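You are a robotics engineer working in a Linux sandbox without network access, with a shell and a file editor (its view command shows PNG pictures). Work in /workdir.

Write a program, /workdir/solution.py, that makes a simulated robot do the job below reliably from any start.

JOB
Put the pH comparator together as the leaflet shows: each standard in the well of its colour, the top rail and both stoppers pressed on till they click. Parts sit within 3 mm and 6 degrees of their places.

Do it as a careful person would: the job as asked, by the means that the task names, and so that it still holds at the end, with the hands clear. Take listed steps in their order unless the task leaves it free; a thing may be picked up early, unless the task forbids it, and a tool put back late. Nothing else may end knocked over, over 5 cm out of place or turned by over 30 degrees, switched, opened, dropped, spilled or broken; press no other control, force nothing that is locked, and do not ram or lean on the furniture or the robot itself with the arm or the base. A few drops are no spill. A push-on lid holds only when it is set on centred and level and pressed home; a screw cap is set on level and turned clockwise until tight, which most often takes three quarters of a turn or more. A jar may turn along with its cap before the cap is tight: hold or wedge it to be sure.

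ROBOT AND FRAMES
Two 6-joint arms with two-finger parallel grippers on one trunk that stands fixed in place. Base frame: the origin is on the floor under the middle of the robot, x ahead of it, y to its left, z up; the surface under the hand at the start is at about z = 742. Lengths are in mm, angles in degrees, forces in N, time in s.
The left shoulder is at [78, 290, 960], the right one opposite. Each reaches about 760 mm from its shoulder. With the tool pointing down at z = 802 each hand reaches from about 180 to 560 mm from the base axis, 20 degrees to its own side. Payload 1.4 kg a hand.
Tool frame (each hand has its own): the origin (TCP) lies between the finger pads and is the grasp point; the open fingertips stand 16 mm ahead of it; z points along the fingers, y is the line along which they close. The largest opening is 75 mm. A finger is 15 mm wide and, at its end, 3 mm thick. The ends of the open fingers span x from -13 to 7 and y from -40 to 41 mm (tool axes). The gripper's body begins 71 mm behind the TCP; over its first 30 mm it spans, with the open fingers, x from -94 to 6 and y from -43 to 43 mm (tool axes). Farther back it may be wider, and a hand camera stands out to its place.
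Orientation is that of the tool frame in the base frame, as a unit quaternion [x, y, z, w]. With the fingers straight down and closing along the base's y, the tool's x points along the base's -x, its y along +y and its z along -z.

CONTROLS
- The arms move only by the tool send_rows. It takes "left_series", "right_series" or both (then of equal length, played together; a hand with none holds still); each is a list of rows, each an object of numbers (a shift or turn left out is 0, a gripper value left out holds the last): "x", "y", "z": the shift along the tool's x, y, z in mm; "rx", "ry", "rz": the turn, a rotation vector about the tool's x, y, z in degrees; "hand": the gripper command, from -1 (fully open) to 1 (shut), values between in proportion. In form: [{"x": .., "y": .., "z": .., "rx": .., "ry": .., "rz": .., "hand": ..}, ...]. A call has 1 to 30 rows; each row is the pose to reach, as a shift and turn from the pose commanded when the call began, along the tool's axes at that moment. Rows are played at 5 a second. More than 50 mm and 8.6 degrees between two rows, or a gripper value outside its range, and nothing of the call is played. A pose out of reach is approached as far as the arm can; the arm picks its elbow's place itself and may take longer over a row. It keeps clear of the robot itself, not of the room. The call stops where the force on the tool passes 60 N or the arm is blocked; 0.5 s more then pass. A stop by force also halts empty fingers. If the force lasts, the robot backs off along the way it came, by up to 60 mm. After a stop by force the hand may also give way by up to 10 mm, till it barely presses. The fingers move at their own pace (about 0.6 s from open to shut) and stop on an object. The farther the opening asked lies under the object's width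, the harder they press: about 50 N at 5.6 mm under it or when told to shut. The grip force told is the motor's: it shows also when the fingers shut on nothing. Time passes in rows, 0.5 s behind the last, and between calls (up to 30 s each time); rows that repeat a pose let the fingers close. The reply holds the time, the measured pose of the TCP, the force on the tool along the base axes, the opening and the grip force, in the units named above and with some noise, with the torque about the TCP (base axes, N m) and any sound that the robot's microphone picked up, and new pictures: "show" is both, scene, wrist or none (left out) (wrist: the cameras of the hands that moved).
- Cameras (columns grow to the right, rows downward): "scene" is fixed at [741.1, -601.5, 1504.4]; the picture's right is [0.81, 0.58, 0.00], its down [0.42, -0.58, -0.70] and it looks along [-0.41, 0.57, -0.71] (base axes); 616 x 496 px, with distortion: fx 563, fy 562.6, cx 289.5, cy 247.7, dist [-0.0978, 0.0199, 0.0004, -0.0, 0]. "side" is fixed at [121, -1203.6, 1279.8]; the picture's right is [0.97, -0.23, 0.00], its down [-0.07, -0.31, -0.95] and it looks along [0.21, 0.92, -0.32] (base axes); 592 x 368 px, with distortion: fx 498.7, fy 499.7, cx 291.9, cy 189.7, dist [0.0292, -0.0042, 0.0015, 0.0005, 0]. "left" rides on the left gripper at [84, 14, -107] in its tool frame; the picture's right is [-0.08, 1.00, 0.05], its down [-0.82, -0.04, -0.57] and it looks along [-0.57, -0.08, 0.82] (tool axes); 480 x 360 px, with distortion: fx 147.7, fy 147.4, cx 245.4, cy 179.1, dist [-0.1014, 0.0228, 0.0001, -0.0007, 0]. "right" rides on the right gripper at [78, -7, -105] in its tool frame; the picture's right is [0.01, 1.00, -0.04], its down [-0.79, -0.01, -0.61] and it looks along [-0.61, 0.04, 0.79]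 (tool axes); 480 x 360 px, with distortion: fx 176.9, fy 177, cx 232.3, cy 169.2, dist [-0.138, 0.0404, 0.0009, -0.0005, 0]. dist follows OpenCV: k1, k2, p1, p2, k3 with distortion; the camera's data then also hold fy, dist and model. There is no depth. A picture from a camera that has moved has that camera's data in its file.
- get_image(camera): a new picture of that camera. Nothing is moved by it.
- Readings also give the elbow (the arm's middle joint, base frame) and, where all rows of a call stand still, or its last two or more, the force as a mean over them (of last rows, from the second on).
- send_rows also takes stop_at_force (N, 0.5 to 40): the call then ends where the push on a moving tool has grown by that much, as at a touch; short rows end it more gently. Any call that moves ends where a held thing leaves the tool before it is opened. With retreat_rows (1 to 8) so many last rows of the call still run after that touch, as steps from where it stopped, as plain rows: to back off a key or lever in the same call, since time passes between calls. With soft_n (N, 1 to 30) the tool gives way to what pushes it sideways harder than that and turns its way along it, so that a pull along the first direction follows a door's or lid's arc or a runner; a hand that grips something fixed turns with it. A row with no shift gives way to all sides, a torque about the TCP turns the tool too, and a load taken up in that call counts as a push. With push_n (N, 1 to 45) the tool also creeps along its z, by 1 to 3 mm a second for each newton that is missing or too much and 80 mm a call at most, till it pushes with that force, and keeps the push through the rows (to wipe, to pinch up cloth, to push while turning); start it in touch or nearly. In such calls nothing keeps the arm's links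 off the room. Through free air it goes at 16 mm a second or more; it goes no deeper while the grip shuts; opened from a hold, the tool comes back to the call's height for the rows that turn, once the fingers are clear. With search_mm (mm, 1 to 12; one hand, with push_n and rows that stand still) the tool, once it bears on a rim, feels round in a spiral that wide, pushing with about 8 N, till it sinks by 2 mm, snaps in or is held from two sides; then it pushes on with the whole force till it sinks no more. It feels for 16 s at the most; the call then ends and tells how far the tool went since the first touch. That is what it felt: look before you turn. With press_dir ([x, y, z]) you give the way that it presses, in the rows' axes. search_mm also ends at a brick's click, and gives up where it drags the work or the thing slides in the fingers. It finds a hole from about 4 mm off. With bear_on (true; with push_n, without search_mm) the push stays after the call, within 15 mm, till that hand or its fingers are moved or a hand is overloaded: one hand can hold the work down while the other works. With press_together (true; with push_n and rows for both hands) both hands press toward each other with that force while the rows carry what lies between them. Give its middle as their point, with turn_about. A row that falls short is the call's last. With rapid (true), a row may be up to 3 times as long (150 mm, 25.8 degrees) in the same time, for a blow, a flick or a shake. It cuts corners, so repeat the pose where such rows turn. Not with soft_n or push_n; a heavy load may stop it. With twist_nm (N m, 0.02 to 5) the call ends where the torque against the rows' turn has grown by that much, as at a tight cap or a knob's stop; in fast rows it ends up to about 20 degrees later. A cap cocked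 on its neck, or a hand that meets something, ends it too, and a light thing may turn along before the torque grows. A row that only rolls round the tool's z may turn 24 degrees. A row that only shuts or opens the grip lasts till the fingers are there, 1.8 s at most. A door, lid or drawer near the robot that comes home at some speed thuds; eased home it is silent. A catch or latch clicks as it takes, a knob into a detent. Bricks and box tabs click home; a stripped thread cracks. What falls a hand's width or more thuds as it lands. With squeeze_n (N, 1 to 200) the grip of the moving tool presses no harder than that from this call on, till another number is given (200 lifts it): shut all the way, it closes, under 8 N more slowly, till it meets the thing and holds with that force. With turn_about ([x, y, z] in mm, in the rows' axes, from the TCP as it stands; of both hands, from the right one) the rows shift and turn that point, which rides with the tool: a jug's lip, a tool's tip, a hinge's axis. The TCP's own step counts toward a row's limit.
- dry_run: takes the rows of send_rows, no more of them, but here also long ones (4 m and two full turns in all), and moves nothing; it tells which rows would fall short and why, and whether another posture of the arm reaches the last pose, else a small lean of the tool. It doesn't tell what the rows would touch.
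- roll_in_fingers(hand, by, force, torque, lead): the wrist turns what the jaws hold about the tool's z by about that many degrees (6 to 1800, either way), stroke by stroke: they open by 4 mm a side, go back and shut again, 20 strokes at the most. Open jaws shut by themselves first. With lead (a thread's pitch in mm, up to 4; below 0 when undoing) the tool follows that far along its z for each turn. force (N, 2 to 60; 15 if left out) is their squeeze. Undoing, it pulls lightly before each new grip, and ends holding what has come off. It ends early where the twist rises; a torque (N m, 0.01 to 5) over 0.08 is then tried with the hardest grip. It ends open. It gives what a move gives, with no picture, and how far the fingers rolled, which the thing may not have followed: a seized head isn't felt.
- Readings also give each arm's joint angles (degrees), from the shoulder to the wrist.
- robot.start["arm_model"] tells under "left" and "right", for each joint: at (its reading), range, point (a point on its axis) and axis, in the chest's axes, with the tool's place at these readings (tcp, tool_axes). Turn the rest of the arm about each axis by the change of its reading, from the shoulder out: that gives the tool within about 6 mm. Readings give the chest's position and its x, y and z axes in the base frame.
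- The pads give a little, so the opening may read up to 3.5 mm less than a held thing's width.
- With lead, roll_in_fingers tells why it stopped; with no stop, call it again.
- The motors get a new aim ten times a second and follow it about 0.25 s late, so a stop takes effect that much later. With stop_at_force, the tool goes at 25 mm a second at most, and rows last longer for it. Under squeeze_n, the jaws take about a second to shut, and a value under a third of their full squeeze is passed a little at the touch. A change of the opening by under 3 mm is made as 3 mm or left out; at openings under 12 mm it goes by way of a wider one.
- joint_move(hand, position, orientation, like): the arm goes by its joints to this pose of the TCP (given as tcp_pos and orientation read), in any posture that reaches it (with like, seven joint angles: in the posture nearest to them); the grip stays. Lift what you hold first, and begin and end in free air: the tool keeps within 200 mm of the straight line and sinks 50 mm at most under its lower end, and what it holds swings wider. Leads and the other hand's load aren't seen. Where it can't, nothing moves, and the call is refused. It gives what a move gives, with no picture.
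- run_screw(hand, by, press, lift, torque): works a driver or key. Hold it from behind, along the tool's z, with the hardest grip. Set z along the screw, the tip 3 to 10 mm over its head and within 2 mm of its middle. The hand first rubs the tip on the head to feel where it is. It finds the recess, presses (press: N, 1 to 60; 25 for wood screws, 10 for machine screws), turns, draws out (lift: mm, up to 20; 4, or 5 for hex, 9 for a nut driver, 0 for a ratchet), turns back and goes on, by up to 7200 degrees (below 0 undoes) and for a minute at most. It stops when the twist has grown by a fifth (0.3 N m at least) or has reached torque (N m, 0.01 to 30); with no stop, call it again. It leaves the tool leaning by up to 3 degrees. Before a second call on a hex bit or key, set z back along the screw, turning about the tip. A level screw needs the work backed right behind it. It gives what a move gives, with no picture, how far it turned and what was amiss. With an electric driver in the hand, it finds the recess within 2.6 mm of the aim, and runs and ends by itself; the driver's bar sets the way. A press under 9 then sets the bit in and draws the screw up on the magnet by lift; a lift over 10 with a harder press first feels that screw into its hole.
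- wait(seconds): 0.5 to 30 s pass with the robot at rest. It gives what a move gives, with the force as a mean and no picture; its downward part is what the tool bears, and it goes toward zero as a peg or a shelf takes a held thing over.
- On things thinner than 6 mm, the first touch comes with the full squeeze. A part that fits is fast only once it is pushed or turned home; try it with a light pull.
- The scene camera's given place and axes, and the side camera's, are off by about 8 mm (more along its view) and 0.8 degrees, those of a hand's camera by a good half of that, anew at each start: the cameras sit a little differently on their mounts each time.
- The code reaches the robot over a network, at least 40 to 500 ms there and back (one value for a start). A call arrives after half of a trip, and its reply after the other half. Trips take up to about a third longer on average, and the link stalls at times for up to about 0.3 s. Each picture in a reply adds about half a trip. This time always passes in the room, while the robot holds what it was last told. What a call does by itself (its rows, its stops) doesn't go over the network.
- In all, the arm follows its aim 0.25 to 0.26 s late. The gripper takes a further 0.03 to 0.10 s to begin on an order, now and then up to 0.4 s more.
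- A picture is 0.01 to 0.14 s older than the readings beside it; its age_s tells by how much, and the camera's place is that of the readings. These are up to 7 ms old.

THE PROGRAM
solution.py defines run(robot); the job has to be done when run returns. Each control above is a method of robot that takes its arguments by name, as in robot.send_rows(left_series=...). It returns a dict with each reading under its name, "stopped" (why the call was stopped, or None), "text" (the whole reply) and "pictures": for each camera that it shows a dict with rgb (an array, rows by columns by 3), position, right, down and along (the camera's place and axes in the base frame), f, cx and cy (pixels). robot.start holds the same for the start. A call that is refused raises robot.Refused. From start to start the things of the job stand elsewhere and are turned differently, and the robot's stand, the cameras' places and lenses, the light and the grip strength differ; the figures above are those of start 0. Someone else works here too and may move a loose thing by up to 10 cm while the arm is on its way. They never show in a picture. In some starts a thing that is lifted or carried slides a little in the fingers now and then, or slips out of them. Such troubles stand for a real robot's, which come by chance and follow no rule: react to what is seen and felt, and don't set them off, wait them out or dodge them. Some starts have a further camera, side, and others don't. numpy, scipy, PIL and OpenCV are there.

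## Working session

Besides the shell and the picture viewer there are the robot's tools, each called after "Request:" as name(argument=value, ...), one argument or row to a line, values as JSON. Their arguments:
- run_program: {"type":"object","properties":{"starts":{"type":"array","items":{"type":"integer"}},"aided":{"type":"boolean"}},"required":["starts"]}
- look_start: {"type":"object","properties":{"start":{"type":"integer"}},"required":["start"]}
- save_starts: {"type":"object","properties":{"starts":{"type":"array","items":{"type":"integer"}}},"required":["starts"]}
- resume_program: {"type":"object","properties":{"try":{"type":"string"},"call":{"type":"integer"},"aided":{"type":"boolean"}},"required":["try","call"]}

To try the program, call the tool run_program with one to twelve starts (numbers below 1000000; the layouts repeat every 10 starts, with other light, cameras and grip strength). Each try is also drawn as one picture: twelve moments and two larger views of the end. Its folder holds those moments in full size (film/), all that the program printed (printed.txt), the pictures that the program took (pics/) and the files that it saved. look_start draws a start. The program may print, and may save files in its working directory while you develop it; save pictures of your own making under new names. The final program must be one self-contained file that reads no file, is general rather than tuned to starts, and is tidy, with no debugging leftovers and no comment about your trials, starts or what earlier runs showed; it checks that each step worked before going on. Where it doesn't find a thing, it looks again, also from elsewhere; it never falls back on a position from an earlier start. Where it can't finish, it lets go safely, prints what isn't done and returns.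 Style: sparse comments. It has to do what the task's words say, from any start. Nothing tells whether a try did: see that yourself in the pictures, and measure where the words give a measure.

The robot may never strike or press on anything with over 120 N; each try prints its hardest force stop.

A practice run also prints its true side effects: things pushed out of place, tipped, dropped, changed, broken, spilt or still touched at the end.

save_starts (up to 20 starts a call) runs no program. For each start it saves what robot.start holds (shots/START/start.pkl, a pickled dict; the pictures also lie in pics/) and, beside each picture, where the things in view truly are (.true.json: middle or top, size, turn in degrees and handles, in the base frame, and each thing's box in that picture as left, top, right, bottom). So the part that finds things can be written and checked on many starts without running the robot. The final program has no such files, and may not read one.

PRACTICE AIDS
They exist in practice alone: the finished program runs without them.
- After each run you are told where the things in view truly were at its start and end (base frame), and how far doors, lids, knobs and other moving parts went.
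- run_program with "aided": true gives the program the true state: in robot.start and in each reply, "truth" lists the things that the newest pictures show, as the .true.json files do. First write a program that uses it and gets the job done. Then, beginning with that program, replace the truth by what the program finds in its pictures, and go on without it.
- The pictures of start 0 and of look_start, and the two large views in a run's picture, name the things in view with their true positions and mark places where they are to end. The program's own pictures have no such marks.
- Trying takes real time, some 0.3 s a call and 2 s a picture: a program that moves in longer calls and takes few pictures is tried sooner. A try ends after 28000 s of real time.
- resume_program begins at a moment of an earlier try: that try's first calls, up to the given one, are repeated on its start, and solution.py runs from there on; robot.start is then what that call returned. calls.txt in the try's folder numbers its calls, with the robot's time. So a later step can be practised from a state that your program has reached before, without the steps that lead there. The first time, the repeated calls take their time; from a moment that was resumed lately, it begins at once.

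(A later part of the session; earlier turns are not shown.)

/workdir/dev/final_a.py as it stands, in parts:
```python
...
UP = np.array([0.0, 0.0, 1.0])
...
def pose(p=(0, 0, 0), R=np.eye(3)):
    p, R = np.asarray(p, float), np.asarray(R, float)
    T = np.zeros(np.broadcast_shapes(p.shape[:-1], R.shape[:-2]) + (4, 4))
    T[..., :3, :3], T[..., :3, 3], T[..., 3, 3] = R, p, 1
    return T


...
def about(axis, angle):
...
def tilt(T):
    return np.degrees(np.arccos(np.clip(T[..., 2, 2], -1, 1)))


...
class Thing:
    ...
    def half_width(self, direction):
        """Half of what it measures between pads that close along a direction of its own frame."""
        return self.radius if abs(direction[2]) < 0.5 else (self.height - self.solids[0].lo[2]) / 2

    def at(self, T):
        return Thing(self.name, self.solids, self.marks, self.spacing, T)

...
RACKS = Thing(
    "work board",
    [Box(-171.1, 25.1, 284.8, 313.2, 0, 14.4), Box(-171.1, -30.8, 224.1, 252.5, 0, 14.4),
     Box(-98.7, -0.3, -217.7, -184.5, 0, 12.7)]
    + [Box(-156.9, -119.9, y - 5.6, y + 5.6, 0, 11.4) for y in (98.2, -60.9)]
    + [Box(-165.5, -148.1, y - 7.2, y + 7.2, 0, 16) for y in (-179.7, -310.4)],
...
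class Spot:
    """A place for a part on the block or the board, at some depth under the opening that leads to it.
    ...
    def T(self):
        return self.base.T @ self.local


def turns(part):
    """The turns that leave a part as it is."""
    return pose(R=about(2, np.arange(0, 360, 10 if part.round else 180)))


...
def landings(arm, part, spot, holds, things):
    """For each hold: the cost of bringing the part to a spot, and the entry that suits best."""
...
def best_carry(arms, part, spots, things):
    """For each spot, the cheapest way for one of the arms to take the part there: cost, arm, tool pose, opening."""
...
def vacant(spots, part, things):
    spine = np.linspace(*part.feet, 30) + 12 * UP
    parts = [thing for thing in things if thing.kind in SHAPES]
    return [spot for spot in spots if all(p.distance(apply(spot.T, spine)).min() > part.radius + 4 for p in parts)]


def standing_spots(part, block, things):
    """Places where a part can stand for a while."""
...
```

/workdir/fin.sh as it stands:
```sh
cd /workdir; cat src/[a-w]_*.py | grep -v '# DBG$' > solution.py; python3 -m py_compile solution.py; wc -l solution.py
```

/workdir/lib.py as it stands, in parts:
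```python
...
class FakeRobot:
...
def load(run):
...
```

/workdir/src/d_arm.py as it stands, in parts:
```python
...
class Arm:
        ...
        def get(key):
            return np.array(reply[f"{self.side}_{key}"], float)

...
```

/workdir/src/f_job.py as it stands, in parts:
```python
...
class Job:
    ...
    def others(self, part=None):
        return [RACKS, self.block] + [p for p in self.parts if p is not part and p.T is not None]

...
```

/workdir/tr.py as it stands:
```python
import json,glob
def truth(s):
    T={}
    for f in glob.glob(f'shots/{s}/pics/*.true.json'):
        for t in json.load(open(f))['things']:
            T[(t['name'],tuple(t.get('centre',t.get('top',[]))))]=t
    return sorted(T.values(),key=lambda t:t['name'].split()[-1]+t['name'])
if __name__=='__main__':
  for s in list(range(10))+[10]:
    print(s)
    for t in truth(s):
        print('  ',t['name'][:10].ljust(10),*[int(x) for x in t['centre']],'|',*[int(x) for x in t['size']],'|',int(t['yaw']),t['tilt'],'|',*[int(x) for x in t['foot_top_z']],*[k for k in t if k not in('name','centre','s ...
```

```bash
cd /workdir && cat src/d_arm.py
```

```text
# ---------------------------------------------------------------- arms

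JOINTS = [0, 1, 3, 4, 5, 6]
TRUNK = Box(-200, 148, -417, 417, -180, -85)
HULL = [(60, 0, -150), (75, 0, -110), (-44, 38, -60), (-44, -38, -60), (-44, 0, -146)]


class Linkage:
    """Closed-form kinematics of one arm in the base frame, for single poses or stacks of them."""

    def __init__(self, model, chest):
        self.rest, self.limits = np.array(model["at"])[JOINTS], np.array(model["range"])[JOINTS].T
        P, A = np.array(model["point"])[JOINTS] + chest, np.array(model["axis"])[JOINTS]
        R = Rotation.from_matrix(np.transpose(model["tool_axes"])).as_matrix()
        self.chest, self.foot, self.swing = chest, P[0], heading(P[3] - P[0])
        out = about(2, self.swing)[:, 0]
        wrist = P[4] + A[4] * ((P[5] - P[4]) @ A[4])
        self.wrist = (wrist - model["tcp"] - chest) @ R
        self.links = np.diff([(p - P[0]) @ (out + 1j * UP) for p in (*P[:4], wrist)])
        self.sign = np.sign([A[0, 2], *(A[1:4] @ np.cross(UP, out)), A[4] @ out, -A[5] @ R[:, 2]])
        self.bend = self.wrist_angles(self.swing, R)
        self.limits[0, 2] = self.rest[2] - np.angle(self.links[1] / self.links[2], deg=True) + 7

    @staticmethod
    def wrist_angles(swing, R):
        M = about(2, -swing) @ R @ DOWN
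        return np.degrees(np.stack([np.arctan2(M[..., 0, 2], M[..., 2, 2]), -np.arcsin(np.clip(M[..., 1, 2], -1, 1)),
                                    np.arctan2(M[..., 1, 0], M[..., 1, 1])], -1))

    def chain(self, q, stretch=0):
        """Upper arm, forearm and wrist link as complex numbers, outward + i * up."""
        d = (q - self.rest) * self.sign
        pitches = np.radians(np.cumsum(d[..., 1:4], -1))
        return self.links[1:] * (1 + stretch / abs(self.links[1:])) * np.exp(-1j * pitches)

    def forward(self, q, stretch=0):
        d = (q - self.rest) * self.sign
        w = self.links[0] + self.chain(q, stretch).sum(-1)
        Z = about(2, self.swing + d[..., 0])
        R = (Z @ about(1, self.bend[0] + d[..., 1:4].sum(-1)) @ about(0, self.bend[1] + d[..., 4])
             @ about(2, self.bend[2] + d[..., 5]) @ DOWN)
        return pose(self.foot + Z[..., 0] * w.real[..., None] + UP * w.imag[..., None] - R @ self.wrist, R)

    def inverse(self, T, stretch=0):
        upper, fore, last = self.links[1:] * (1 + stretch / abs(self.links[1:]))
        w = T[..., :3, 3] + T[..., :3, :3] @ self.wrist - self.foot
        bend = wrap(self.wrist_angles(heading(w), T[..., :3, :3]) - self.bend)
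        z = np.hypot(w[..., 0], w[..., 1]) + 1j * w[..., 2] - self.links[0]
        z = z - last * np.exp(-1j * np.radians(bend[..., 0]))
        cosine = (abs(z) ** 2 + abs(upper) ** 2 - abs(fore) ** 2) / (2 * abs(z) * abs(upper))
        elbow = z / abs(z) * abs(upper) * np.exp(1j * np.arccos(np.clip(cosine, -1, 1)))
        a, b = -np.angle(elbow / upper, deg=True), -np.angle((z - elbow) / fore, deg=True)
        d = np.stack([heading(w) - self.swing, a, b - a, bend[..., 0] - b, bend[..., 1], bend[..., 2]], -1)
        return self.rest + d * self.sign

    def loads(self, q):
        """Rough gravity torques on the joints, N m."""
        upper, fore, last = np.moveaxis(self.chain(q).real, -1, 0) / 1000
        lean = -0.4 * np.sin(np.radians(self.bend[1] + (q[..., 4] - self.rest[4]) * self.sign[4]))
        shoulder = 30 * upper + 19 * (fore + last)
        return np.stack([0 * last, shoulder, 19 * (fore + last), 19 * last, lean, 0 * last], -1) * self.sign

    def room(self, q):
        """Degrees left to the nearest joint limit; fewer near full stretch, the trunk or the shoulder."""
        X = apply(self.forward(q), HULL)
        free = np.minimum(TRUNK.distance(X - self.chest) - 55, norm(X - self.foot - 60 * UP, axis=-1) - 108)
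        left = np.minimum((q - self.limits[0]) * [1, 1, 0.4, 1, 1, 1], self.limits[1] - q)
        return np.minimum(left.min(-1), free.min(-1) / 3)


# An arm's unknowns: joint zeros, backlash, sag, link lengths, camera mount, stand and the kit's scale.
ZERO, PLAY, SAG, STRETCH, MOUNT, STAND, SCALE = np.s_[0:6, 6:12, 12:18, 18:21, 21:27, 27:33, 33]
GUESS = np.r_[[0] * 6, 0.17, 0.1, 0.05, 0.05, 0.1, 0.08, 0, 0.08, 0, 0.5, 0.85, 0, [0] * 13, 1.0, 0, 1.02]
DOUBT = np.r_[2, 2, 2, 3, 3, 3, [0.06] * 6, 0.01, 0.07, 0.12, 0.3, 0.4, 0.01, [1.2] * 3, [4] * 3, [0.5] * 3,
              20, 20, 15, 0.5, 0.6, 3, 0.05]
JITTER = np.diag(np.square([0.5, 0.5, 0.5, 0.14, 0.14, 0.14]))
# How far each joint trails its command, in degrees: by itself, and more for each N m that it bears.
DRAG, LOAD_DRAG = np.array([[0.42, 0.47, 0.68, 0.8, 0.86, 0.8], [0, 0.12, 0.05, 0, 1.15, 0]])
# How far each joint gives to a N m, and the share of the arm's weight that the motors leave unborne.
GIVE, DROOP = np.degrees(1 / np.array([80, 80, 80, 10, 10, 10])), 0.045
ROW_KEYS = ("x", "y", "z", "rx", "ry", "rz")


class Arm:
    """One arm: a self-calibrating model of where it truly is, and moves that allow for joint friction."""

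    def __init__(self, robot, side):
        self.robot, self.side = robot, side
        self.linkage = Linkage(robot.start["arm_model"][side], np.array(robot.start["chest position"]))
        self.x, self.spread, self.sightings = GUESS.copy(), np.diag(DOUBT ** 2), []
        self.kit = pose()
        self.trim, self.lag = np.zeros(6), np.zeros(6)
        self.held, self.grip, self.felt_slide = None, None, np.zeros(3)
        self.snapped, self.shunned = False, []
        self.read(robot.start)
        self.command, self.synced = self.reading, False
        self.bracket = inv(self.reading) @ View(robot.start["pictures"][side]).T

    def read(self, reply):
        def get(key):
            return np.array(reply[f"{self.side}_{key}"], float)

        told = pose(get("tcp_pos"), Rotation.from_quat(get("orientation")).as_matrix())
        q = get("joint angles")[JOINTS]
        r, A = jacobian(lambda x: np.r_[(x - q) / 0.04, offset(self.linkage.forward(x), told) / 0.08], q)
        self.q = q - np.linalg.lstsq(A, r, rcond=None)[0]
        self.reading = self.linkage.forward(self.q)
        self.gap, self.force, self.reply = float(get("finger_gap")), get("wrist_force"), reply
        self.listen(reply)

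    def listen(self, reply):
        heard = " ".join(row for row in reply["text"].splitlines() if row.startswith("heard"))
        self.snapped |= "snap" in heard or "click" in heard

    def call(self, control, **arguments):
        try:
            self.read(getattr(self.robot, control)(**arguments))
            hitch = self.reply["stopped"] or "out of reach" * ("out of reach" in self.reply["text"])
        except self.robot.Refused as refusal:
            hitch = str(refusal)
        if hitch:
            self.command, self.synced = self.reading, False
        if self.held:
            self.held.T = self.tool @ self.grip
            if not self.clasps(self.held):
                self.held, hitch = None, "the part slipped out"
        if hitch:
            raise Setback(f"{self.side} hand: {hitch}")

    def tool_at(self, q, lag, x):
        true = q + x[ZERO] - x[PLAY] * lag + x[SAG] * self.linkage.loads(q)
        T = inv(nudged(self.kit, x[STAND])) @ self.linkage.forward(true, x[STRETCH])
        T[..., :3, 3] /= x[SCALE]
        return T

    def camera_on_tool(self, x):
        T = nudged(self.bracket, x[MOUNT])
        T[:3, 3] /= x[SCALE]
        return T

    @property
    def tool(self):
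        return self.tool_at(self.q, self.lag, self.x)

    @property
    def foot(self):
        return apply(inv(nudged(self.kit, self.x[STAND])), self.linkage.foot) / self.x[SCALE]

    def joints_for(self, T):
        T = nudged(self.kit, self.x[STAND]) @ pose(T[..., :3, 3] * self.x[SCALE], T[..., :3, :3])
        q = self.linkage.inverse(T, self.x[STRETCH]) - self.x[ZERO]
        return q - self.x[SAG] * self.linkage.loads(q - self.x[SAG] * self.linkage.loads(q))

    def room(self, T):
        return self.linkage.room(self.joints_for(T))

    # -- seeing

    def hand_mask(self, view):
        mask, back = np.zeros_like(view.mask), inv(nudged(self.bracket, self.x[MOUNT]))

        def fill(points, grow):
            u = view.lens(apply(back, points))[:, None] + grow * circle(0, 1, 8)[:, :2]
            cv2.fillConvexPoly(mask, cv2.convexHull(u.reshape(-1, 2).round().astype(np.int32)), 255)

        for side, k in itertools.product((-1, 1), range(len(FINGER) - 1)):
            fill([(x, side * (self.gap / 2 + t), z) for z, x0, x1, thick in FINGER[k:k + 2]
                  for x in (x0, x1) for t in (0, thick)], 2.5 + 1.5 * k)
        fill(grid((-90, 10), np.linspace(-47, 47, 5), (-62, -101)).T, 9)
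        fill(grid((-70, -15), (-30, 30), (-100, -130, -150)).T, 9)
        return mask

    def predict(self, q, lag, T):
        """How far camera pose T is from the model's, and the model's derivative by its unknowns."""
        r, A = jacobian(lambda x: offset(T, self.tool_at(q, lag, x) @ self.camera_on_tool(x)), self.x, 1e-4)
        return r, -A

    def look(self, block, parts):
        """Take a picture, find the camera's pose from block and board, and learn from it."""
        reply = self.robot.get_image(camera=self.side)
        self.listen(reply)
        view = View(reply["pictures"][self.side])
        view.mask = self.hand_mask(view)
        view.T = guess = self.tool @ self.camera_on_tool(self.x)
        A = self.predict(self.q, self.lag, guess)[1]
        spread = A @ self.spread @ A.T + JITTER
        seen = locate_camera(view, spread, block, parts, len(self.sightings) < 8)
        if seen:
            soften = inv(np.eye(6) + seen[0] @ JITTER)
            self.learn((self.q, self.lag, guess, soften @ seen[0], soften @ seen[1]))
        view.tool = view.T @ inv(self.camera_on_tool(self.x))
        view.error = offset(view.tool, self.tool)
        return view

    def learn(self, sighting):
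        self.sightings.append(sighting)
        anew = len(self.sightings) <= 12
        for _ in range(3 if anew else 1):
            H = np.diag(DOUBT ** -2.0) if anew else inv(self.spread)
            b = H @ (GUESS - self.x) * anew
            for q, lag, T, info, pull in self.sightings if anew else [sighting]:
                r, A = self.predict(q, lag, T)
                H, b = H + A.T @ info @ A, b + A.T @ (info @ r + pull)
            self.spread = inv(H)
            self.x = self.x + self.spread @ b

    # -- moving

    def send(self, commands, gap=None):
        """Play joint commands as rows. Rows count from the last commanded pose, so that is tracked."""
        commands = np.clip(commands, self.linkage.limits[0] + 1, self.linkage.limits[1] - 1)
        poses = [self.command]
        for T in self.linkage.forward(commands):
            last, d = poses[-1], offset(T, poses[-1])
            n = 1 + int(max(norm(d[:3]) / 48, norm(d[3:]) / 8.3))
            poses += [nudged(last, d * (k + 1) / n) for k in range(n)]
        hand = {} if gap is None else {"hand": float(np.clip(1 - gap / 37.5, -1, 1))}
        for first in range(1, len(poses), 30):
            steps = [offset(inv(self.command) @ T, pose()) for T in poses[first:first + 30]]
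            steps = [np.r_[s[:3].round(1), s[3:].round(2)] for s in steps]
            rows = [dict(zip(ROW_KEYS, map(float, s)), **hand) for s in steps]
            self.command = self.command @ nudged(pose(), steps[-1])
            self.call("send_rows", **{self.side + "_series": rows})
            trail = self.linkage.inverse(self.command) - self.q
            self.lag = np.where(abs(trail) > 0.5 * self.drag(self.q), np.sign(trail), self.lag)

    def drag(self, q):
        return DRAG + LOAD_DRAG * abs(self.linkage.loads(q))

    def sync(self, q=None):
        """Give an absolute command, after which the commanded pose is known exactly."""
        q = np.clip(self.q if q is None else q, self.linkage.limits[0] + 3, self.linkage.limits[1] - 3)
        T = self.linkage.forward(q)
        p, quat = T[:3, 3].round(1), Rotation.from_matrix(T[:3, :3]).as_quat().round(3)
        self.command, self.synced = pose(p, Rotation.from_quat(quat).as_matrix()), True
        like = np.insert(q, 2, 0).tolist()
        self.call("joint_move", hand=self.side, position=p.tolist(), orientation=quat.tolist(), like=like)

    def within_limits(self, q):
        if (q < self.linkage.limits[0] + 1).any() or (q > self.linkage.limits[1] - 1).any():
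            raise Setback(f"the {self.side} hand can't get there")
        return q

    def lead(self, path, way, gap=None):
        """Take the joints along path, commanding each ahead by its drag in the way that it turns."""
        ahead = way * (self.drag(path) + self.x[PLAY]) - DROOP * GIVE * self.linkage.loads(path)
        self.send(np.pad(path + ahead + self.trim, ((0, 2), (0, 0)), "edge"), gap)

    def follow(self, path, gap=None):
        way, last = np.zeros_like(path), self.q - self.x[PLAY] * self.lag
        for k, q in enumerate(path):
            way[k] = np.sign(q - last) * (abs(q - last) > 0.06)
            last = np.where(way[k], q, last)
        for k in range(len(path) - 2, -1, -1):
            way[k] = np.where(way[k], way[k], way[k + 1])
        for k in range(len(path)):
            way[k] = np.where(way[k], way[k], way[k - 1] if k else self.lag)
        self.lead(path, way, gap)

    def arc(self, A, B, pace):
        """Joint path from tool pose A to B that sweeps round the arm's foot; pace is units a row."""
        a, b = A[:3, 3] - self.foot, B[:3, 3] - self.foot
        sweep = wrap(heading(b) - heading(a))
        b, twist = about(2, -sweep) @ b, offset(pose(R=about(2, -sweep) @ B[:3, :3]), A)[3:]
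        qa, qb = self.joints_for(A), self.within_limits(self.joints_for(B))
        n = int(max(norm(B[:3, 3] - A[:3, 3]), 6 * (norm(twist) + abs(sweep)), 6 * abs(qb - qa)[5]) / pace * 1.5) + 2
        t = np.arange(1, n + 1) / n
        t = t * t * (3 - 2 * t)
        T = self.tool_at(qa + t[:, None] * (qb - qa), 0, self.x)
        p = self.foot + (about(2, sweep * t) @ (a + t[:, None] * (b - a))[..., None])[..., 0]
        for share in (1, 0.5, 0):
            path = self.joints_for(shifted(T, share * (p - T[:, :3, 3])))
            if self.linkage.room(path).min() > min(2, self.linkage.room(qa), self.linkage.room(qb)) - 0.5:
                break
        return path

    def move(self, *goals, pace=35, gap=None):
        stops = [self.tool, *goals]
        self.follow(np.concatenate([self.arc(A, B, pace) for A, B in zip(stops, goals)]), gap)

    def shift(self, d, pace):
        self.move(shifted(self.tool, d), pace=pace)

    def levers(self, q, point):
        """How a point of the tool's frame moves with each joint, units a degree."""
        return jacobian(lambda q: apply(self.tool_at(q, 0, self.x), point), q)[1]

    def settle(self, T, points, tolerance, most=np.inf, sunk=np.inf):
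        """Come down on pose T until these points of the tool's frame are within tolerance of their places.

        Small corrections make the joints stick and jump, so each try lifts off and brings all of them in sliding.
        False if a try misses by more than most, as when something is in the way, or ends lower than T by sunk.
        """
        q = self.within_limits(self.joints_for(T))
        J = self.levers(q, np.mean(points, axis=0))
        back = np.r_[1, 1.8 * np.sign(J[2, 1:3]), 0, 0, 1.4]
        back[3:5] = np.clip(np.linalg.solve(J[:2, 3:5], -J[:2] @ back), -6, 6)
        for k in range(9):
            self.lead(q + np.outer((1, 1, 1, 1, 0.75, 0.5, 0.25, 0), back), np.outer([1] * 3 + [-1] * 5, np.sign(back)))
            off = apply(T, points) - apply(self.tool, points)
            miss = norm(off * [1, 1, 0.5], axis=1).max()
            print(round(miss, 1), end=' ')  # DBG
            if miss > most or off[:, 2].min() > sunk or self.snapped:
                return False
            if miss < tolerance * (1 + 0.1 * k):
                break
            self.trim = np.clip(self.trim + (q - self.q + self.x[PLAY] * self.lag) / min(k + 1.5, 3), -2, 2)
        return miss < 3 * tolerance

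    def press(self, point, most):
        """Bear straight down with a point of the tool, harder and harder until something snaps, then ease off.

        The soft arm can't rest far behind its command, so the higher forces come as strokes that return at once.
        """
        start = base = self.linkage.inverse(self.command)
        height = apply(self.tool, point)[2]
        for force in range(4, most + 1, 4):
            command = start - GIVE * force * np.degrees(self.levers(self.q, point)[2]) / 1000
            lead, step = (norm((self.linkage.forward(command) - T)[:3, 3]) for T in (self.reading, self.command))
            if lead < 190:
                self.send([*np.linspace(base, command, 4)[1:], command])
                base = command
            else:
                stroke = np.linspace(base, command, int(step / 44) + 2)
                self.send([*stroke[1:], *stroke[::-1]])
            print('   ', force, round(lead), self.force, apply(self.tool, point).round(1), self.snapped)  # DBG
            if self.snapped or apply(self.tool, point)[2] < height - 10 - force / 2.2:
                break
        self.send(np.linspace(base, start, 8)[1:])

    def fingers(self, gap):
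        self.call("send_rows", **{self.side + "_series": [{"hand": float(np.clip(1 - gap / 37.5, -1, 1))}] * 2})

    def clasps(self, part):
        half = part.half_width(self.grip[1])
        return abs(self.gap + 0.6 - 2 * half * self.x[SCALE]) < 1.2 + 0.1 * half

    def hold(self, part, error):
        """Note a part as held. The pads centre and align it; what it is off the planned grip along them stays."""
        print('gap', self.gap, 'off', error[:3, 3].round(1))  # DBG
        self.held, self.felt_slide = part, np.zeros(3)
        self.grip = nudged(pose(), offset(error, pose()) * [1, 0, 1, 0, 1, 0]) @ self.grip

    def hang(self, T):
        """How far the hand and its load reach below the tool's origin."""
        X = hand_points(self, self.gap)
        if self.held:
            X = np.r_[X, apply(self.grip, self.held.corners)]
        return T[2, 3] - apply(T, X)[:, 2].min()

    def above(self, T, height):
        """T raised till the hand and its load clear a height, and drawn in as far as the arm's reach asks."""
        T = shifted(T, UP * max(0, height + self.hang(T) - T[2, 3]))
        inward = (self.foot - T[:3, 3]) * [1, 1, 0]
        T = shifted(T, np.outer(range(0, 80, 3), inward / norm(inward)))
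        return T[np.minimum(self.joints_for(T)[:, 2] - self.linkage.limits[0, 2], 8).argmax()]

    def rise(self):
        """Go straight up out of whatever the hand is in, and on over the top of everything."""
        high = self.above(self.tool, SAFE_Z)
        climb = high[2, 3] - self.tool[2, 3]
        if climb > 8:
            steps = [self.above(self.tool, SAFE_Z - d) for d in np.linspace(climb, 0, int(climb / 8) + 2)[1:]]
            self.follow(self.joints_for(np.array(steps)))

    def travel(self, T, gap=None):
        """Go to T over the top of everything."""
        self.rise()
        if not self.synced:
            self.sync()
        self.trim = np.zeros(6)
        self.move(self.above(T, SAFE_Z), T, gap=gap)

    def park(self):
        """Draw back to the arm's own side, high over the bench."""
        side = np.sign(self.linkage.foot[1])
        self.sync(self.linkage.inverse(pose(self.linkage.foot + [190, 170 * side, 50], aim(40 * side))))

    def viewpoints(self, target, heights, rolls=(0,), sides=(0,)):
        """Reachable tool poses whose camera has target in the free part of its picture."""
        yaw, pitch, roll, ahead, side, height = grid(range(-100, 101, 20), (-20, -10, 0, 15, 30, 45), rolls,
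                                                     (2, 10, 18), sides, heights)
        R = aim(heading(target - self.foot) + yaw, pitch, roll)
        ray = (R @ about(1, -ahead) @ about(0, side))[:, :, 2]
        eye = target + ray * ((height - target[2]) / np.minimum(ray[:, 2], -0.1))[:, None]
        T = pose(eye - R @ self.camera_on_tool(self.x)[:3, 3], R)
        good = (self.room(T) > 6) & (T[:, 2, 3] > SAFE_Z + 16) & (norm(T[:, :2, 3] - self.foot[:2], axis=1) > 190)
        return T[good], eye[good], np.c_[yaw, pitch, ahead][good]
```

```bash
cd /workdir && sh fin.sh && ls runs | grep -E '^03[67]' | tr '\n' ' ' && cat ph.py ph.sh && cat src/a_geom.py | sed -n 1,200p
```

```text
1860 solution.py
036_start41 036_start42 036_start44 036_start45 036_start49 036_start54 037_start43 037_start46 037_start47 037_start48 037_start50 037_start51 037_start52 037_start59 from lib import *
for s,n in svs()[int(sys.argv[1])::2]:
  S,job=sv(n); tr=kit_truth(s)
  for kind in sys.argv[3:]:
    things=[RACKS,BLOCK]+[thing(nm,pose(p,about(2,y))) for nm,p,y in tr if not nm.endswith(kind)]
    part=thing(kind,None); k=0
    for sc,T,near in candidates(part,S,things,np.arange(-290,148),np.arange(-560,480),int(sys.argv[2])):
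        if not is_free(part.at(T),things): continue
        true=any(norm(p-T[:3,3])<7 for nm,p,y in tr if nm.endswith(kind)) and tilt(T)<10
        if true or k<1: print(kind,'TRUE ' if true else '  fal',f'{sc:.2f}',s,*T[:3,3].round().astype(int),round(tilt(T)),flush=True)
        k+=not true
        things.append(part.at(T))
export OMP_NUM_THREADS=1 OPENBLAS_NUM_THREADS=1
python3 ph.py 0 "$@" > v/o0.txt & python3 ph.py 1 "$@" > v/o1.txt; wait
shift
for k in "$@"; do echo $k $(cat v/o[01].txt | grep -c "$k TRUE"); cat v/o[01].txt | grep "$k TRUE" | sort -k3,3n | head -5 | cut -d' ' -f3- | tr '\n' '|'; echo; cat v/o[01].txt | grep "$k  *fal" | sort -k3,3nr | head -6| cut -d' ' -f3- | tr '\n' '|'; echo; done
"""Assemble the pH comparator with two soft arms guided by their hand cameras.

All planning is done in the kit's frame: the origin lies on the board under the green well, x points
from the wells to the screen's slot, y toward the red well, z up. The wells are 30 units apart, so a
unit is about a millimetre; each arm measures the true scale along with its own errors.
"""
import itertools

import cv2
import numpy as np
from numpy.linalg import inv, norm
from scipy.linalg import block_diag
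from scipy.optimize import linear_sum_assignment
from scipy.spatial.transform import Rotation

DOWN = np.diag([-1.0, 1.0, -1.0])
UP = np.array([0.0, 0.0, 1.0])


class Trouble(Exception):
    """The job can't go on."""


class Setback(Trouble):
    """A step did not work out, but may do so when tried anew."""


# ---------------------------------------------------------------- geometry

def pose(p=(0, 0, 0), R=np.eye(3)):
    p, R = np.asarray(p, float), np.asarray(R, float)
    T = np.zeros(np.broadcast_shapes(p.shape[:-1], R.shape[:-2]) + (4, 4))
    T[..., :3, :3], T[..., :3, 3], T[..., 3, 3] = R, p, 1
    return T


def apply(T, X):
    shift = T[:3, 3] if T.ndim == 2 else T[..., None, :3, 3]
    return np.asarray(X, float) @ np.swapaxes(T[..., :3, :3], -1, -2) + shift


def turn(vector):
    return cv2.Rodrigues(np.radians(np.asarray(vector, float)))[0]


def about(axis, angle):
    a = np.radians(angle)
    R = np.zeros(np.shape(a) + (3, 3))
    i, j = (axis + 1) % 3, (axis + 2) % 3
    R[..., axis, axis] = 1
    R[..., i, i] = R[..., j, j] = np.cos(a)
    R[..., j, i] = np.sin(a)
    R[..., i, j] = -R[..., j, i]
    return R


def aim(yaw, pitch=0.0, roll=0.0):
    """Tool orientation with the fingers down, swung by pitch toward the heading yaw."""
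    return about(2, yaw) @ about(1, -np.asarray(pitch)) @ about(0, roll) @ DOWN


def nudged(T, v):
    return pose(T[:3, 3] + v[:3], turn(v[3:]) @ T[:3, :3])


def shifted(T, d):
    return pose(T[..., :3, 3] + d, T[..., :3, :3])


def offset(A, B):
    """The shift and turn that take pose B to pose A."""
    return np.r_[A[:3, 3] - B[:3, 3], Rotation.from_matrix(A[:3, :3] @ B[:3, :3].T).as_rotvec(degrees=True)]


def heading(v):
    return np.degrees(np.arctan2(v[..., 1], v[..., 0]))


def tilt(T):
    return np.degrees(np.arccos(np.clip(T[..., 2, 2], -1, 1)))


def wrap(a, period=360):
    return (a + period / 2) % period - period / 2


def grid(*axes):
    return np.array(list(itertools.product(*axes)), float).T


def jacobian(f, x, h=1e-3):
    r = f(x)
    return r, np.array([(f(x + h * e) - r) / h for e in np.eye(len(x))]).T


def circle(centre, r, n):
    """Edge samples: each row holds a point and the edge's direction there."""
    a = (np.arange(n) + 0.5) * 2 * np.pi / n
    return np.c_[centre + r * np.c_[np.cos(a), np.sin(a), 0 * a], -np.sin(a), np.cos(a), 0 * a]


def line(a, b, spacing):
    a, d = np.array(a, float), np.subtract(b, a)
    n = max(1, int(round(norm(d) / spacing)))
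    return np.c_[a + (np.arange(n)[:, None] + 0.5) / n * d, np.tile(d / norm(d), (n, 1))]


def rectangle(x0, x1, y0, y1, z, spacing):
    c = [(x0, y0, z), (x1, y0, z), (x1, y1, z), (x0, y1, z)]
    return np.concatenate([line(c[i - 1], c[i], spacing) for i in range(4)])


class Box:
    def __init__(self, x0, x1, y0, y1, z0, z1):
        self.lo, self.hi = np.array([x0, y0, z0], float), np.array([x1, y1, z1], float)

    def distance(self, X):
        d = np.maximum(self.lo - X, X - self.hi)
        return norm(np.maximum(d, 0), axis=-1) + np.minimum(d.max(-1), 0)

    def hides(self, eye, X, grow):
        d = eye - X + 1e-9
        a, b = (self.lo - grow - X) / d, (self.hi + grow - X) / d
        return np.maximum(np.minimum(a, b).max(-1), 0) < np.minimum(np.maximum(a, b).min(-1), 1)

    def edges(self, eye, spacing):
        (x0, y0, z0), (x1, y1, z1) = self.lo, self.hi
        return np.concatenate([rectangle(x0, x1, y0, y1, z, spacing) for z in (z0, z1)]
                              + [line((x, y, z0), (x, y, z1), spacing) for x in (x0, x1) for y in (y0, y1)])


class Cylinder:
    def __init__(self, r, z0, z1, y=0.0):
        self.r, self.z0, self.z1, self.c = r, z0, z1, np.array([0.0, y])
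        self.lo, self.hi = np.array([-r, y - r, z0]), np.array([r, y + r, z1])

    def distance(self, X):
        a = norm(X[..., :2] - self.c, axis=-1) - self.r
        b = np.maximum(self.z0 - X[..., 2], X[..., 2] - self.z1)
        return np.hypot(np.maximum(a, 0), np.maximum(b, 0)) + np.minimum(np.maximum(a, b), 0)

    def hides(self, eye, X, grow):
        d = eye - X + 1e-9
        a, b = (self.z0 - grow - X[..., 2]) / d[..., 2], (self.z1 + grow - X[..., 2]) / d[..., 2]
        lo, hi = np.maximum(np.minimum(a, b), 0), np.minimum(np.maximum(a, b), 1)
        e, d = X[..., :2] - self.c, d[..., :2]
        t = np.clip(-(e * d).sum(-1) / (d * d).sum(-1), lo, hi)
        return (lo < hi) & (norm(e + t[..., None] * d, axis=-1) < self.r + grow)

    def edges(self, eye, spacing):
        out = [circle((*self.c, z), self.r, max(8, int(6.3 * self.r / spacing))) for z in (self.z0, self.z1)]
        d = eye[:2] - self.c
        for side in (-1, 1):
            a = np.arctan2(d[1], d[0]) + side * np.arccos(min(1, self.r / (norm(d) + 1e-9)))
            e = self.c + self.r * np.array([np.cos(a), np.sin(a)])
            out.append(line((*e, self.z0), (*e, self.z1), spacing))
        return np.concatenate(out)


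class Thing:
    """A rigid body of boxes and cylinders; T is its pose, or None while it is not found."""

    def __init__(self, name, solids, marks=(), spacing=2.5, T=None):
        self.name, self.kind = name, name.split()[-1]
        self.solids, self.marks, self.spacing, self.T = solids, list(marks), spacing, T
        self.radius, self.length, self.height = np.max([s.hi for s in solids], axis=0)
        self.round = self.radius == self.length
        self.feet = np.outer((-1, 1), (0, self.length - self.radius, 0))
        self.corners = grid((-self.radius, self.radius), (-self.length, self.length), (0, self.height)).T

    @property
    def middle(self):
        return apply(self.T, UP * self.height / 2)

    def half_width(self, direction):
        """Half of what it measures between pads that close along a direction of its own frame."""
        return self.radius if abs(direction[2]) < 0.5 else (self.height - self.solids[0].lo[2]) / 2

    def at(self, T):
        return Thing(self.name, self.solids, self.marks, self.spacing, T)

    def distance(self, X):
        X = apply(inv(self.T), X)
        return np.min([s.distance(X) for s in self.solids], axis=0)

    def hides(self, eye, X, grow):
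        back = inv(self.T)
        eye, X = apply(back, eye), apply(back, X)
        return np.any([s.hides(eye, X, grow) for s in self.solids], axis=0)

    def edges(self, eye):
        """The edge samples, in the body's own frame, that it doesn't hide from eye."""
        eye = apply(inv(self.T), eye)
        E = np.concatenate([s.edges(eye, self.spacing) for s in self.solids] + self.marks)
        return E[~np.any([s.hides(eye, E[:, :3], -0.25) for s in self.solids], axis=0)]
```

```bash
cd /workdir && export OMP_NUM_THREADS=1 OPENBLAS_NUM_THREADS=1 && cat > t.py <<'E'
from lib import *
import os
runs={0:'037_start50',1:'037_start51',2:'037_start52',3:'037_start43',4:'036_start44',5:'036_start45',6:'037_start46',7:'037_start47',8:'037_start48',9:'037_start59'}
out={}
for s,r in runs.items():
    L=pickle.load(open('runs/'+r+'/log.pkl','rb'))
    start={k:v for k,v in L['log'][0][2].items()}
    last={}
    for d in L['views']: last[d['side']]={k:d[k] for k in('x','kit','bracket')}
    pick=[d for d in L['views'] if d['held']=='top rail'][0]
    out[s]=(start,last,pick['parts'],pick['block'])
    print(s,len(pick['parts']))
pickle.dump(out,open('v/railstate.pkl','wb'))
E
python3 t.py; ls -la v/railstate.pkl
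cat > t1.py <<'E'
from lib import *
D=pickle.load(open('v/railstate.pkl','rb'))
flip = pose(20.2 * UP, about(1, 180))
BEDS=[((-138.4,19,11.4),0),((-40,175,6),90),((-40,-155,6),90),((-150,299,14.4),90),((0,299,14.4),90),((-150,238.3,14.4),90),((-52,238.3,14.4),90),((-80,-201,12.7),90),((-20,-201,12.7),90),((-100,268,14.4),0),((-50,268,14.4),0),((-150,268,14.4),0),((-100,268,14.4),45),((-100,268,14.4),-45)]
for s in list(D)[int(sys.argv[1])::2]:
    start,last,parts,block=D[s]
    job=Job(FakeRobot(start))
    for a in job.arms: a.__dict__.update(last[a.side])
    job.block.T=block
    for p in job.parts: p.T=parts.get(p.name)
    part=job.parts[8]; things=job.others(part)
    part.T=pose((-138.4,19,11.4))@flip
    half,tips=part.half_width(UP),np.array([0,-18,18,-25,25])
    heights = part.radius * np.cos(np.radians(tips)) + half * np.sin(np.radians(abs(tips)))
    lies = pose(np.outer(heights, UP), about(1, tips - 90)) @ pose((half - part.height) * UP)
    entries = lies @ turns(part)[:, None]
    spots=[Spot(RACKS,pose(p,about(2,yaw+t)),0,entries,lies[0]) for p,yaw in BEDS for t in(0,180)]
    ways=best_carry(job.arms,part,spots,things)
    goals=[part.seat]+standing_spots(part,job.block,things)
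    line_=[]
    for k,(sp,w) in enumerate(zip(spots,ways)):
        if w[0]<np.inf:
            on=[x[0] for x in best_carry(job.arms,part.at(sp.T@sp.rest),goals,things)]
            hold=inv(part.T)@w[2]
            c,e=landings(w[1],part,sp,hold[None],things)
            line_.append(f'{k//2}{"ab"[k%2]}:{w[0]:.0f}/{on[0]:.0f}/{min(on[1:]):.0f}(y{hold[1,3]:.0f},t{tilt(e[0]):.0f},v{len(vacant([sp],part,things))})')
    print(s,' '.join(line_),flush=True)
E
python3 t1.py 0 > v/o0.txt & python3 t1.py 1 > v/o1.txt; wait; cat v/o0.txt v/o1.txt
```

```text
0 14
1 14
2 14
3 14
4 14
5 14
6 14
7 14
8 14
9 14
-rw-r--r-- 1 agent agent 26162964 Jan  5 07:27 v/railstate.pkl
0 1a:21/inf/25(y-29,t115,v1) 1b:36/inf/25(y75,t115,v1) 2a:41/inf/29(y-37,t115,v0) 2b:29/inf/29(y72,t115,v0) 3a:25/inf/26(y-40,t108,v1) 3b:20/inf/26(y44,t108,v1) 4a:18/inf/25(y-42,t108,v1) 4b:18/inf/25(y-41,t108,v1) 5b:19/inf/26(y42,t108,v1) 6a:20/inf/25(y-42,t115,v1) 6b:21/inf/25(y42,t115,v1) 7a:38/inf/29(y-25,t115,v1) 7b:18/inf/29(y-33,t108,v1) 8a:50/inf/29(y-85,t115,v1) 8b:28/inf/29(y-93,t108,v1) 9b:26/inf/25(y-66,t115,v1) 10b:21/inf/25(y-1,t115,v1) 12a:32/inf/25(y96,t115,v1) 12b:22/inf/25(y14,t115,v1) 13a:27/inf/25(y-94,t108,v1) 13b:25/inf/25(y-74,t108,v1)
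2 0b:18/inf/24(y15,t108,v1) 1b:56/inf/23(y-95,t115,v1) 2b:34/inf/27(y-93,t115,v0) 3a:19/inf/22(y50,t108,v1) 3b:20/inf/22(y-50,t108,v1) 4a:26/inf/23(y-38,t115,v1) 4b:25/inf/23(y38,t115,v1) 5a:20/inf/22(y50,t108,v1) 5b:19/inf/22(y-48,t108,v1) 6b:21/inf/22(y42,t115,v1) 7a:20/inf/24(y-34,t115,v1) 7b:20/inf/24(y-35,t115,v1) 8a:29/inf/27(y-94,t115,v1) 8b:22/inf/27(y39,t115,v1) 9b:20/inf/22(y-3,t115,v1) 10b:22/inf/24(y-1,t115,v1) 11b:16/inf/22(y-3,t108,v1) 12a:30/inf/22(y97,t108,v1) 12b:21/inf/22(y21,t115,v1) 13a:27/inf/22(y-94,t108,v1) 13b:21/inf/22(y-21,t115,v1)
4 1a:22/inf/25(y-30,t115,v1) 1b:73/inf/25(y-92,t115,v1) 2a:28/inf/43(y-51,t115,v1) 2b:31/inf/43(y72,t115,v1) 3b:31/inf/29(y27,t115,v1) 4a:18/inf/25(y-42,t108,v1) 4b:19/inf/25(y-41,t108,v1) 5b:20/inf/28(y42,t108,v1) 6a:20/inf/26(y-42,t115,v1) 6b:21/inf/26(y42,t115,v1) 7a:35/inf/36(y-25,t115,v1) 7b:19/inf/36(y-33,t108,v1) 8a:34/inf/44(y-72,t115,v1) 8b:28/inf/44(y-93,t108,v1) 9b:29/inf/26(y-67,t115,v1) 10b:23/inf/26(y-64,t115,v1) 12a:28/inf/26(y-11,t115,v1) 12b:24/inf/26(y-72,t108,v1) 13a:26/inf/26(y-94,t108,v1)
6 0b:25/inf/22(y-57,t115,v1) 1a:22/inf/22(y-29,t115,v1) 1b:45/inf/22(y-37,t115,v1) 2a:26/inf/31(y-51,t115,v0) 2b:29/inf/31(y72,t115,v0) 3a:21/inf/24(y-40,t108,v1) 3b:22/inf/24(y44,t108,v1) 4a:18/inf/22(y-42,t108,v1) 4b:19/inf/22(y-41,t108,v1) 5a:81/inf/23(y-68,t108,v1) 5b:20/inf/23(y44,t108,v1) 6a:20/inf/22(y-42,t115,v1) 6b:21/inf/22(y42,t115,v1) 7a:19/inf/29(y-30,t108,v0) 7b:26/inf/29(y-78,t108,v0) 8a:28/inf/32(y-95,t115,v0) 8b:29/inf/32(y71,t115,v0) 9b:26/inf/23(y-66,t115,v1) 10b:23/inf/23(y-64,t115,v1) 12a:33/inf/22(y95,t115,v1) 12b:23/inf/22(y-72,t108,v1) 13a:26/inf/23(y-94,t108,v1) 13b:25/inf/23(y-74,t108,v1)
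8 1a:24/inf/26(y-30,t115,v1) 1b:38/inf/26(y60,t115,v1) 2a:34/inf/27(y-51,t115,v1) 2b:27/inf/27(y60,t115,v1) 3a:22/inf/26(y43,t108,v1) 3b:19/inf/26(y44,t108,v1) 4a:18/inf/26(y-42,t108,v1) 4b:20/inf/26(y-41,t108,v1) 5a:25/inf/26(y45,t115,v1) 5b:19/inf/26(y44,t108,v1) 6a:21/inf/26(y-42,t115,v1) 6b:21/inf/26(y42,t115,v1) 7a:55/inf/28(y-30,t108,v0) 7b:27/inf/28(y-76,t108,v0) 8a:43/inf/27(y86,t115,v0) 8b:34/inf/27(y87,t108,v0) 9b:21/inf/26(y-3,t115,v1) 10b:22/inf/26(y-64,t115,v1) 11b:37/inf/26(y82,t115,v1) 12a:32/inf/26(y97,t115,v1) 12b:23/inf/26(y15,t115,v1) 13a:26/inf/26(y-76,t108,v1) 13b:25/inf/26(y-74,t108,v1)
1 0b:16/inf/22(y1,t108,v1) 1a:25/inf/22(y-29,t115,v1) 1b:62/inf/22(y-95,t115,v1) 2a:32/inf/29(y65,t115,v1) 2b:34/inf/29(y-93,t115,v1) 3a:18/inf/22(y48,t108,v1) 3b:19/inf/22(y50,t108,v1) 4a:19/inf/22(y-39,t108,v1) 4b:21/inf/22(y-40,t115,v1) 5a:19/inf/22(y50,t108,v1) 5b:18/inf/22(y49,t108,v1) 6a:21/inf/22(y-42,t115,v1) 6b:22/inf/22(y-40,t115,v1) 7a:20/inf/32(y35,t115,v0) 7b:22/inf/32(y-51,t115,v0) 8a:29/inf/inf(y95,t115,v1) 8b:25/inf/inf(y38,t115,v1) 9b:24/inf/22(y64,t115,v1) 10b:23/inf/23(y1,t115,v1) 11b:21/inf/22(y-64,t108,v1) 12b:21/inf/22(y19,t115,v1) 13a:33/inf/22(y-97,t115,v1) 13b:20/inf/22(y19,t115,v1)
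3 0b:17/inf/22(y3,t108,v1) 1a:31/inf/22(y-41,t115,v1) 2a:34/inf/inf(y-51,t115,v0) 2b:37/inf/inf(y-94,t115,v0) 3a:18/inf/22(y48,t108,v1) 3b:19/inf/22(y50,t108,v1) 4a:20/inf/22(y-39,t108,v1) 4b:23/inf/22(y-39,t115,v1) 5a:19/inf/22(y50,t108,v1) 5b:19/inf/22(y-49,t108,v1) 6a:23/inf/22(y-41,t115,v1) 6b:28/inf/22(y-39,t115,v1) 7a:30/inf/47(y-52,t115,v1) 7b:20/inf/47(y-35,t115,v1) 8b:22/inf/inf(y39,t115,v1) 9b:22/inf/22(y3,t115,v1) 10b:23/inf/23(y64,t115,v1) 11b:19/inf/22(y-4,t108,v1) 12b:21/inf/22(y20,t115,v1) 13a:31/inf/22(y-97,t115,v1) 13b:21/inf/22(y19,t115,v1)
5 0b:17/inf/22(y3,t108,v1) 1a:24/inf/22(y-41,t115,v1) 1b:46/inf/22(y-95,t115,v1) 2a:27/inf/26(y-65,t115,v0) 2b:32/inf/26(y71,t115,v0) 3a:27/inf/22(y-54,t108,v1) 3b:20/inf/22(y44,t108,v1) 4a:18/inf/22(y-41,t108,v1) 4b:21/inf/22(y-39,t115,v1) 5a:27/inf/22(y45,t115,v1) 5b:19/inf/22(y-46,t108,v1) 6a:21/inf/22(y-41,t115,v1) 6b:21/inf/22(y42,t115,v1) 7a:20/inf/25(y-34,t115,v0) 7b:28/inf/25(y-78,t115,v0) 8a:29/inf/30(y-95,t115,v0) 8b:21/inf/30(y40,t115,v0) 9b:20/inf/22(y-3,t115,v1) 10b:21/inf/22(y-1,t115,v1) 11b:25/inf/22(y-67,t108,v1) 12a:28/inf/22(y97,t108,v1) 12b:22/inf/22(y15,t115,v1) 13a:26/inf/22(y-94,t108,v1) 13b:21/inf/22(y-21,t115,v1)
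7 0b:18/inf/24(y15,t108,v1) 1b:52/inf/23(y-95,t115,v1) 2a:29/inf/25(y-51,t115,v0) 2b:33/inf/25(y71,t115,v0) 3a:19/inf/22(y50,t108,v1) 3b:20/inf/22(y-50,t108,v1) 4a:22/inf/22(y-38,t108,v1) 4b:20/inf/22(y41,t108,v1) 5a:20/inf/22(y49,t108,v1) 5b:19/inf/22(y-46,t108,v1) 6b:21/inf/22(y42,t115,v1) 7a:21/inf/24(y-50,t115,v1) 7b:20/inf/24(y-35,t115,v1) 8a:40/inf/24(y-98,t115,v1) 8b:21/inf/24(y40,t115,v1) 9b:20/inf/22(y-3,t115,v1) 10b:21/inf/23(y-1,t115,v1) 11b:16/inf/22(y-3,t108,v1) 12a:29/inf/22(y97,t108,v1) 12b:20/inf/22(y21,t115,v1) 13a:27/inf/22(y-94,t108,v1) 13b:21/inf/22(y-21,t115,v1)
9 0b:18/inf/24(y15,t108,v1) 1b:31/inf/25(y-37,t115,v1) 2a:25/inf/24(y-51,t115,v0) 2b:35/inf/24(y70,t115,v0) 3a:26/inf/22(y52,t115,v1) 3b:20/inf/22(y-50,t108,v1) 4b:24/inf/25(y38,t115,v1) 5a:27/inf/22(y52,t115,v1) 5b:19/inf/22(y-48,t108,v1) 6b:20/inf/24(y41,t108,v1) 7a:23/inf/24(y-51,t115,v1) 7b:23/inf/24(y-65,t115,v1) 8b:27/inf/26(y38,t115,v1) 9b:19/inf/26(y-3,t115,v1) 10b:20/inf/inf(y-1,t115,v1) 11b:16/inf/22(y-3,t108,v1) 12a:32/inf/22(y97,t115,v1) 12b:20/inf/22(y-19,t115,v1) 13a:27/inf/24(y-94,t108,v1) 13b:21/inf/24(y-21,t115,v1)
```

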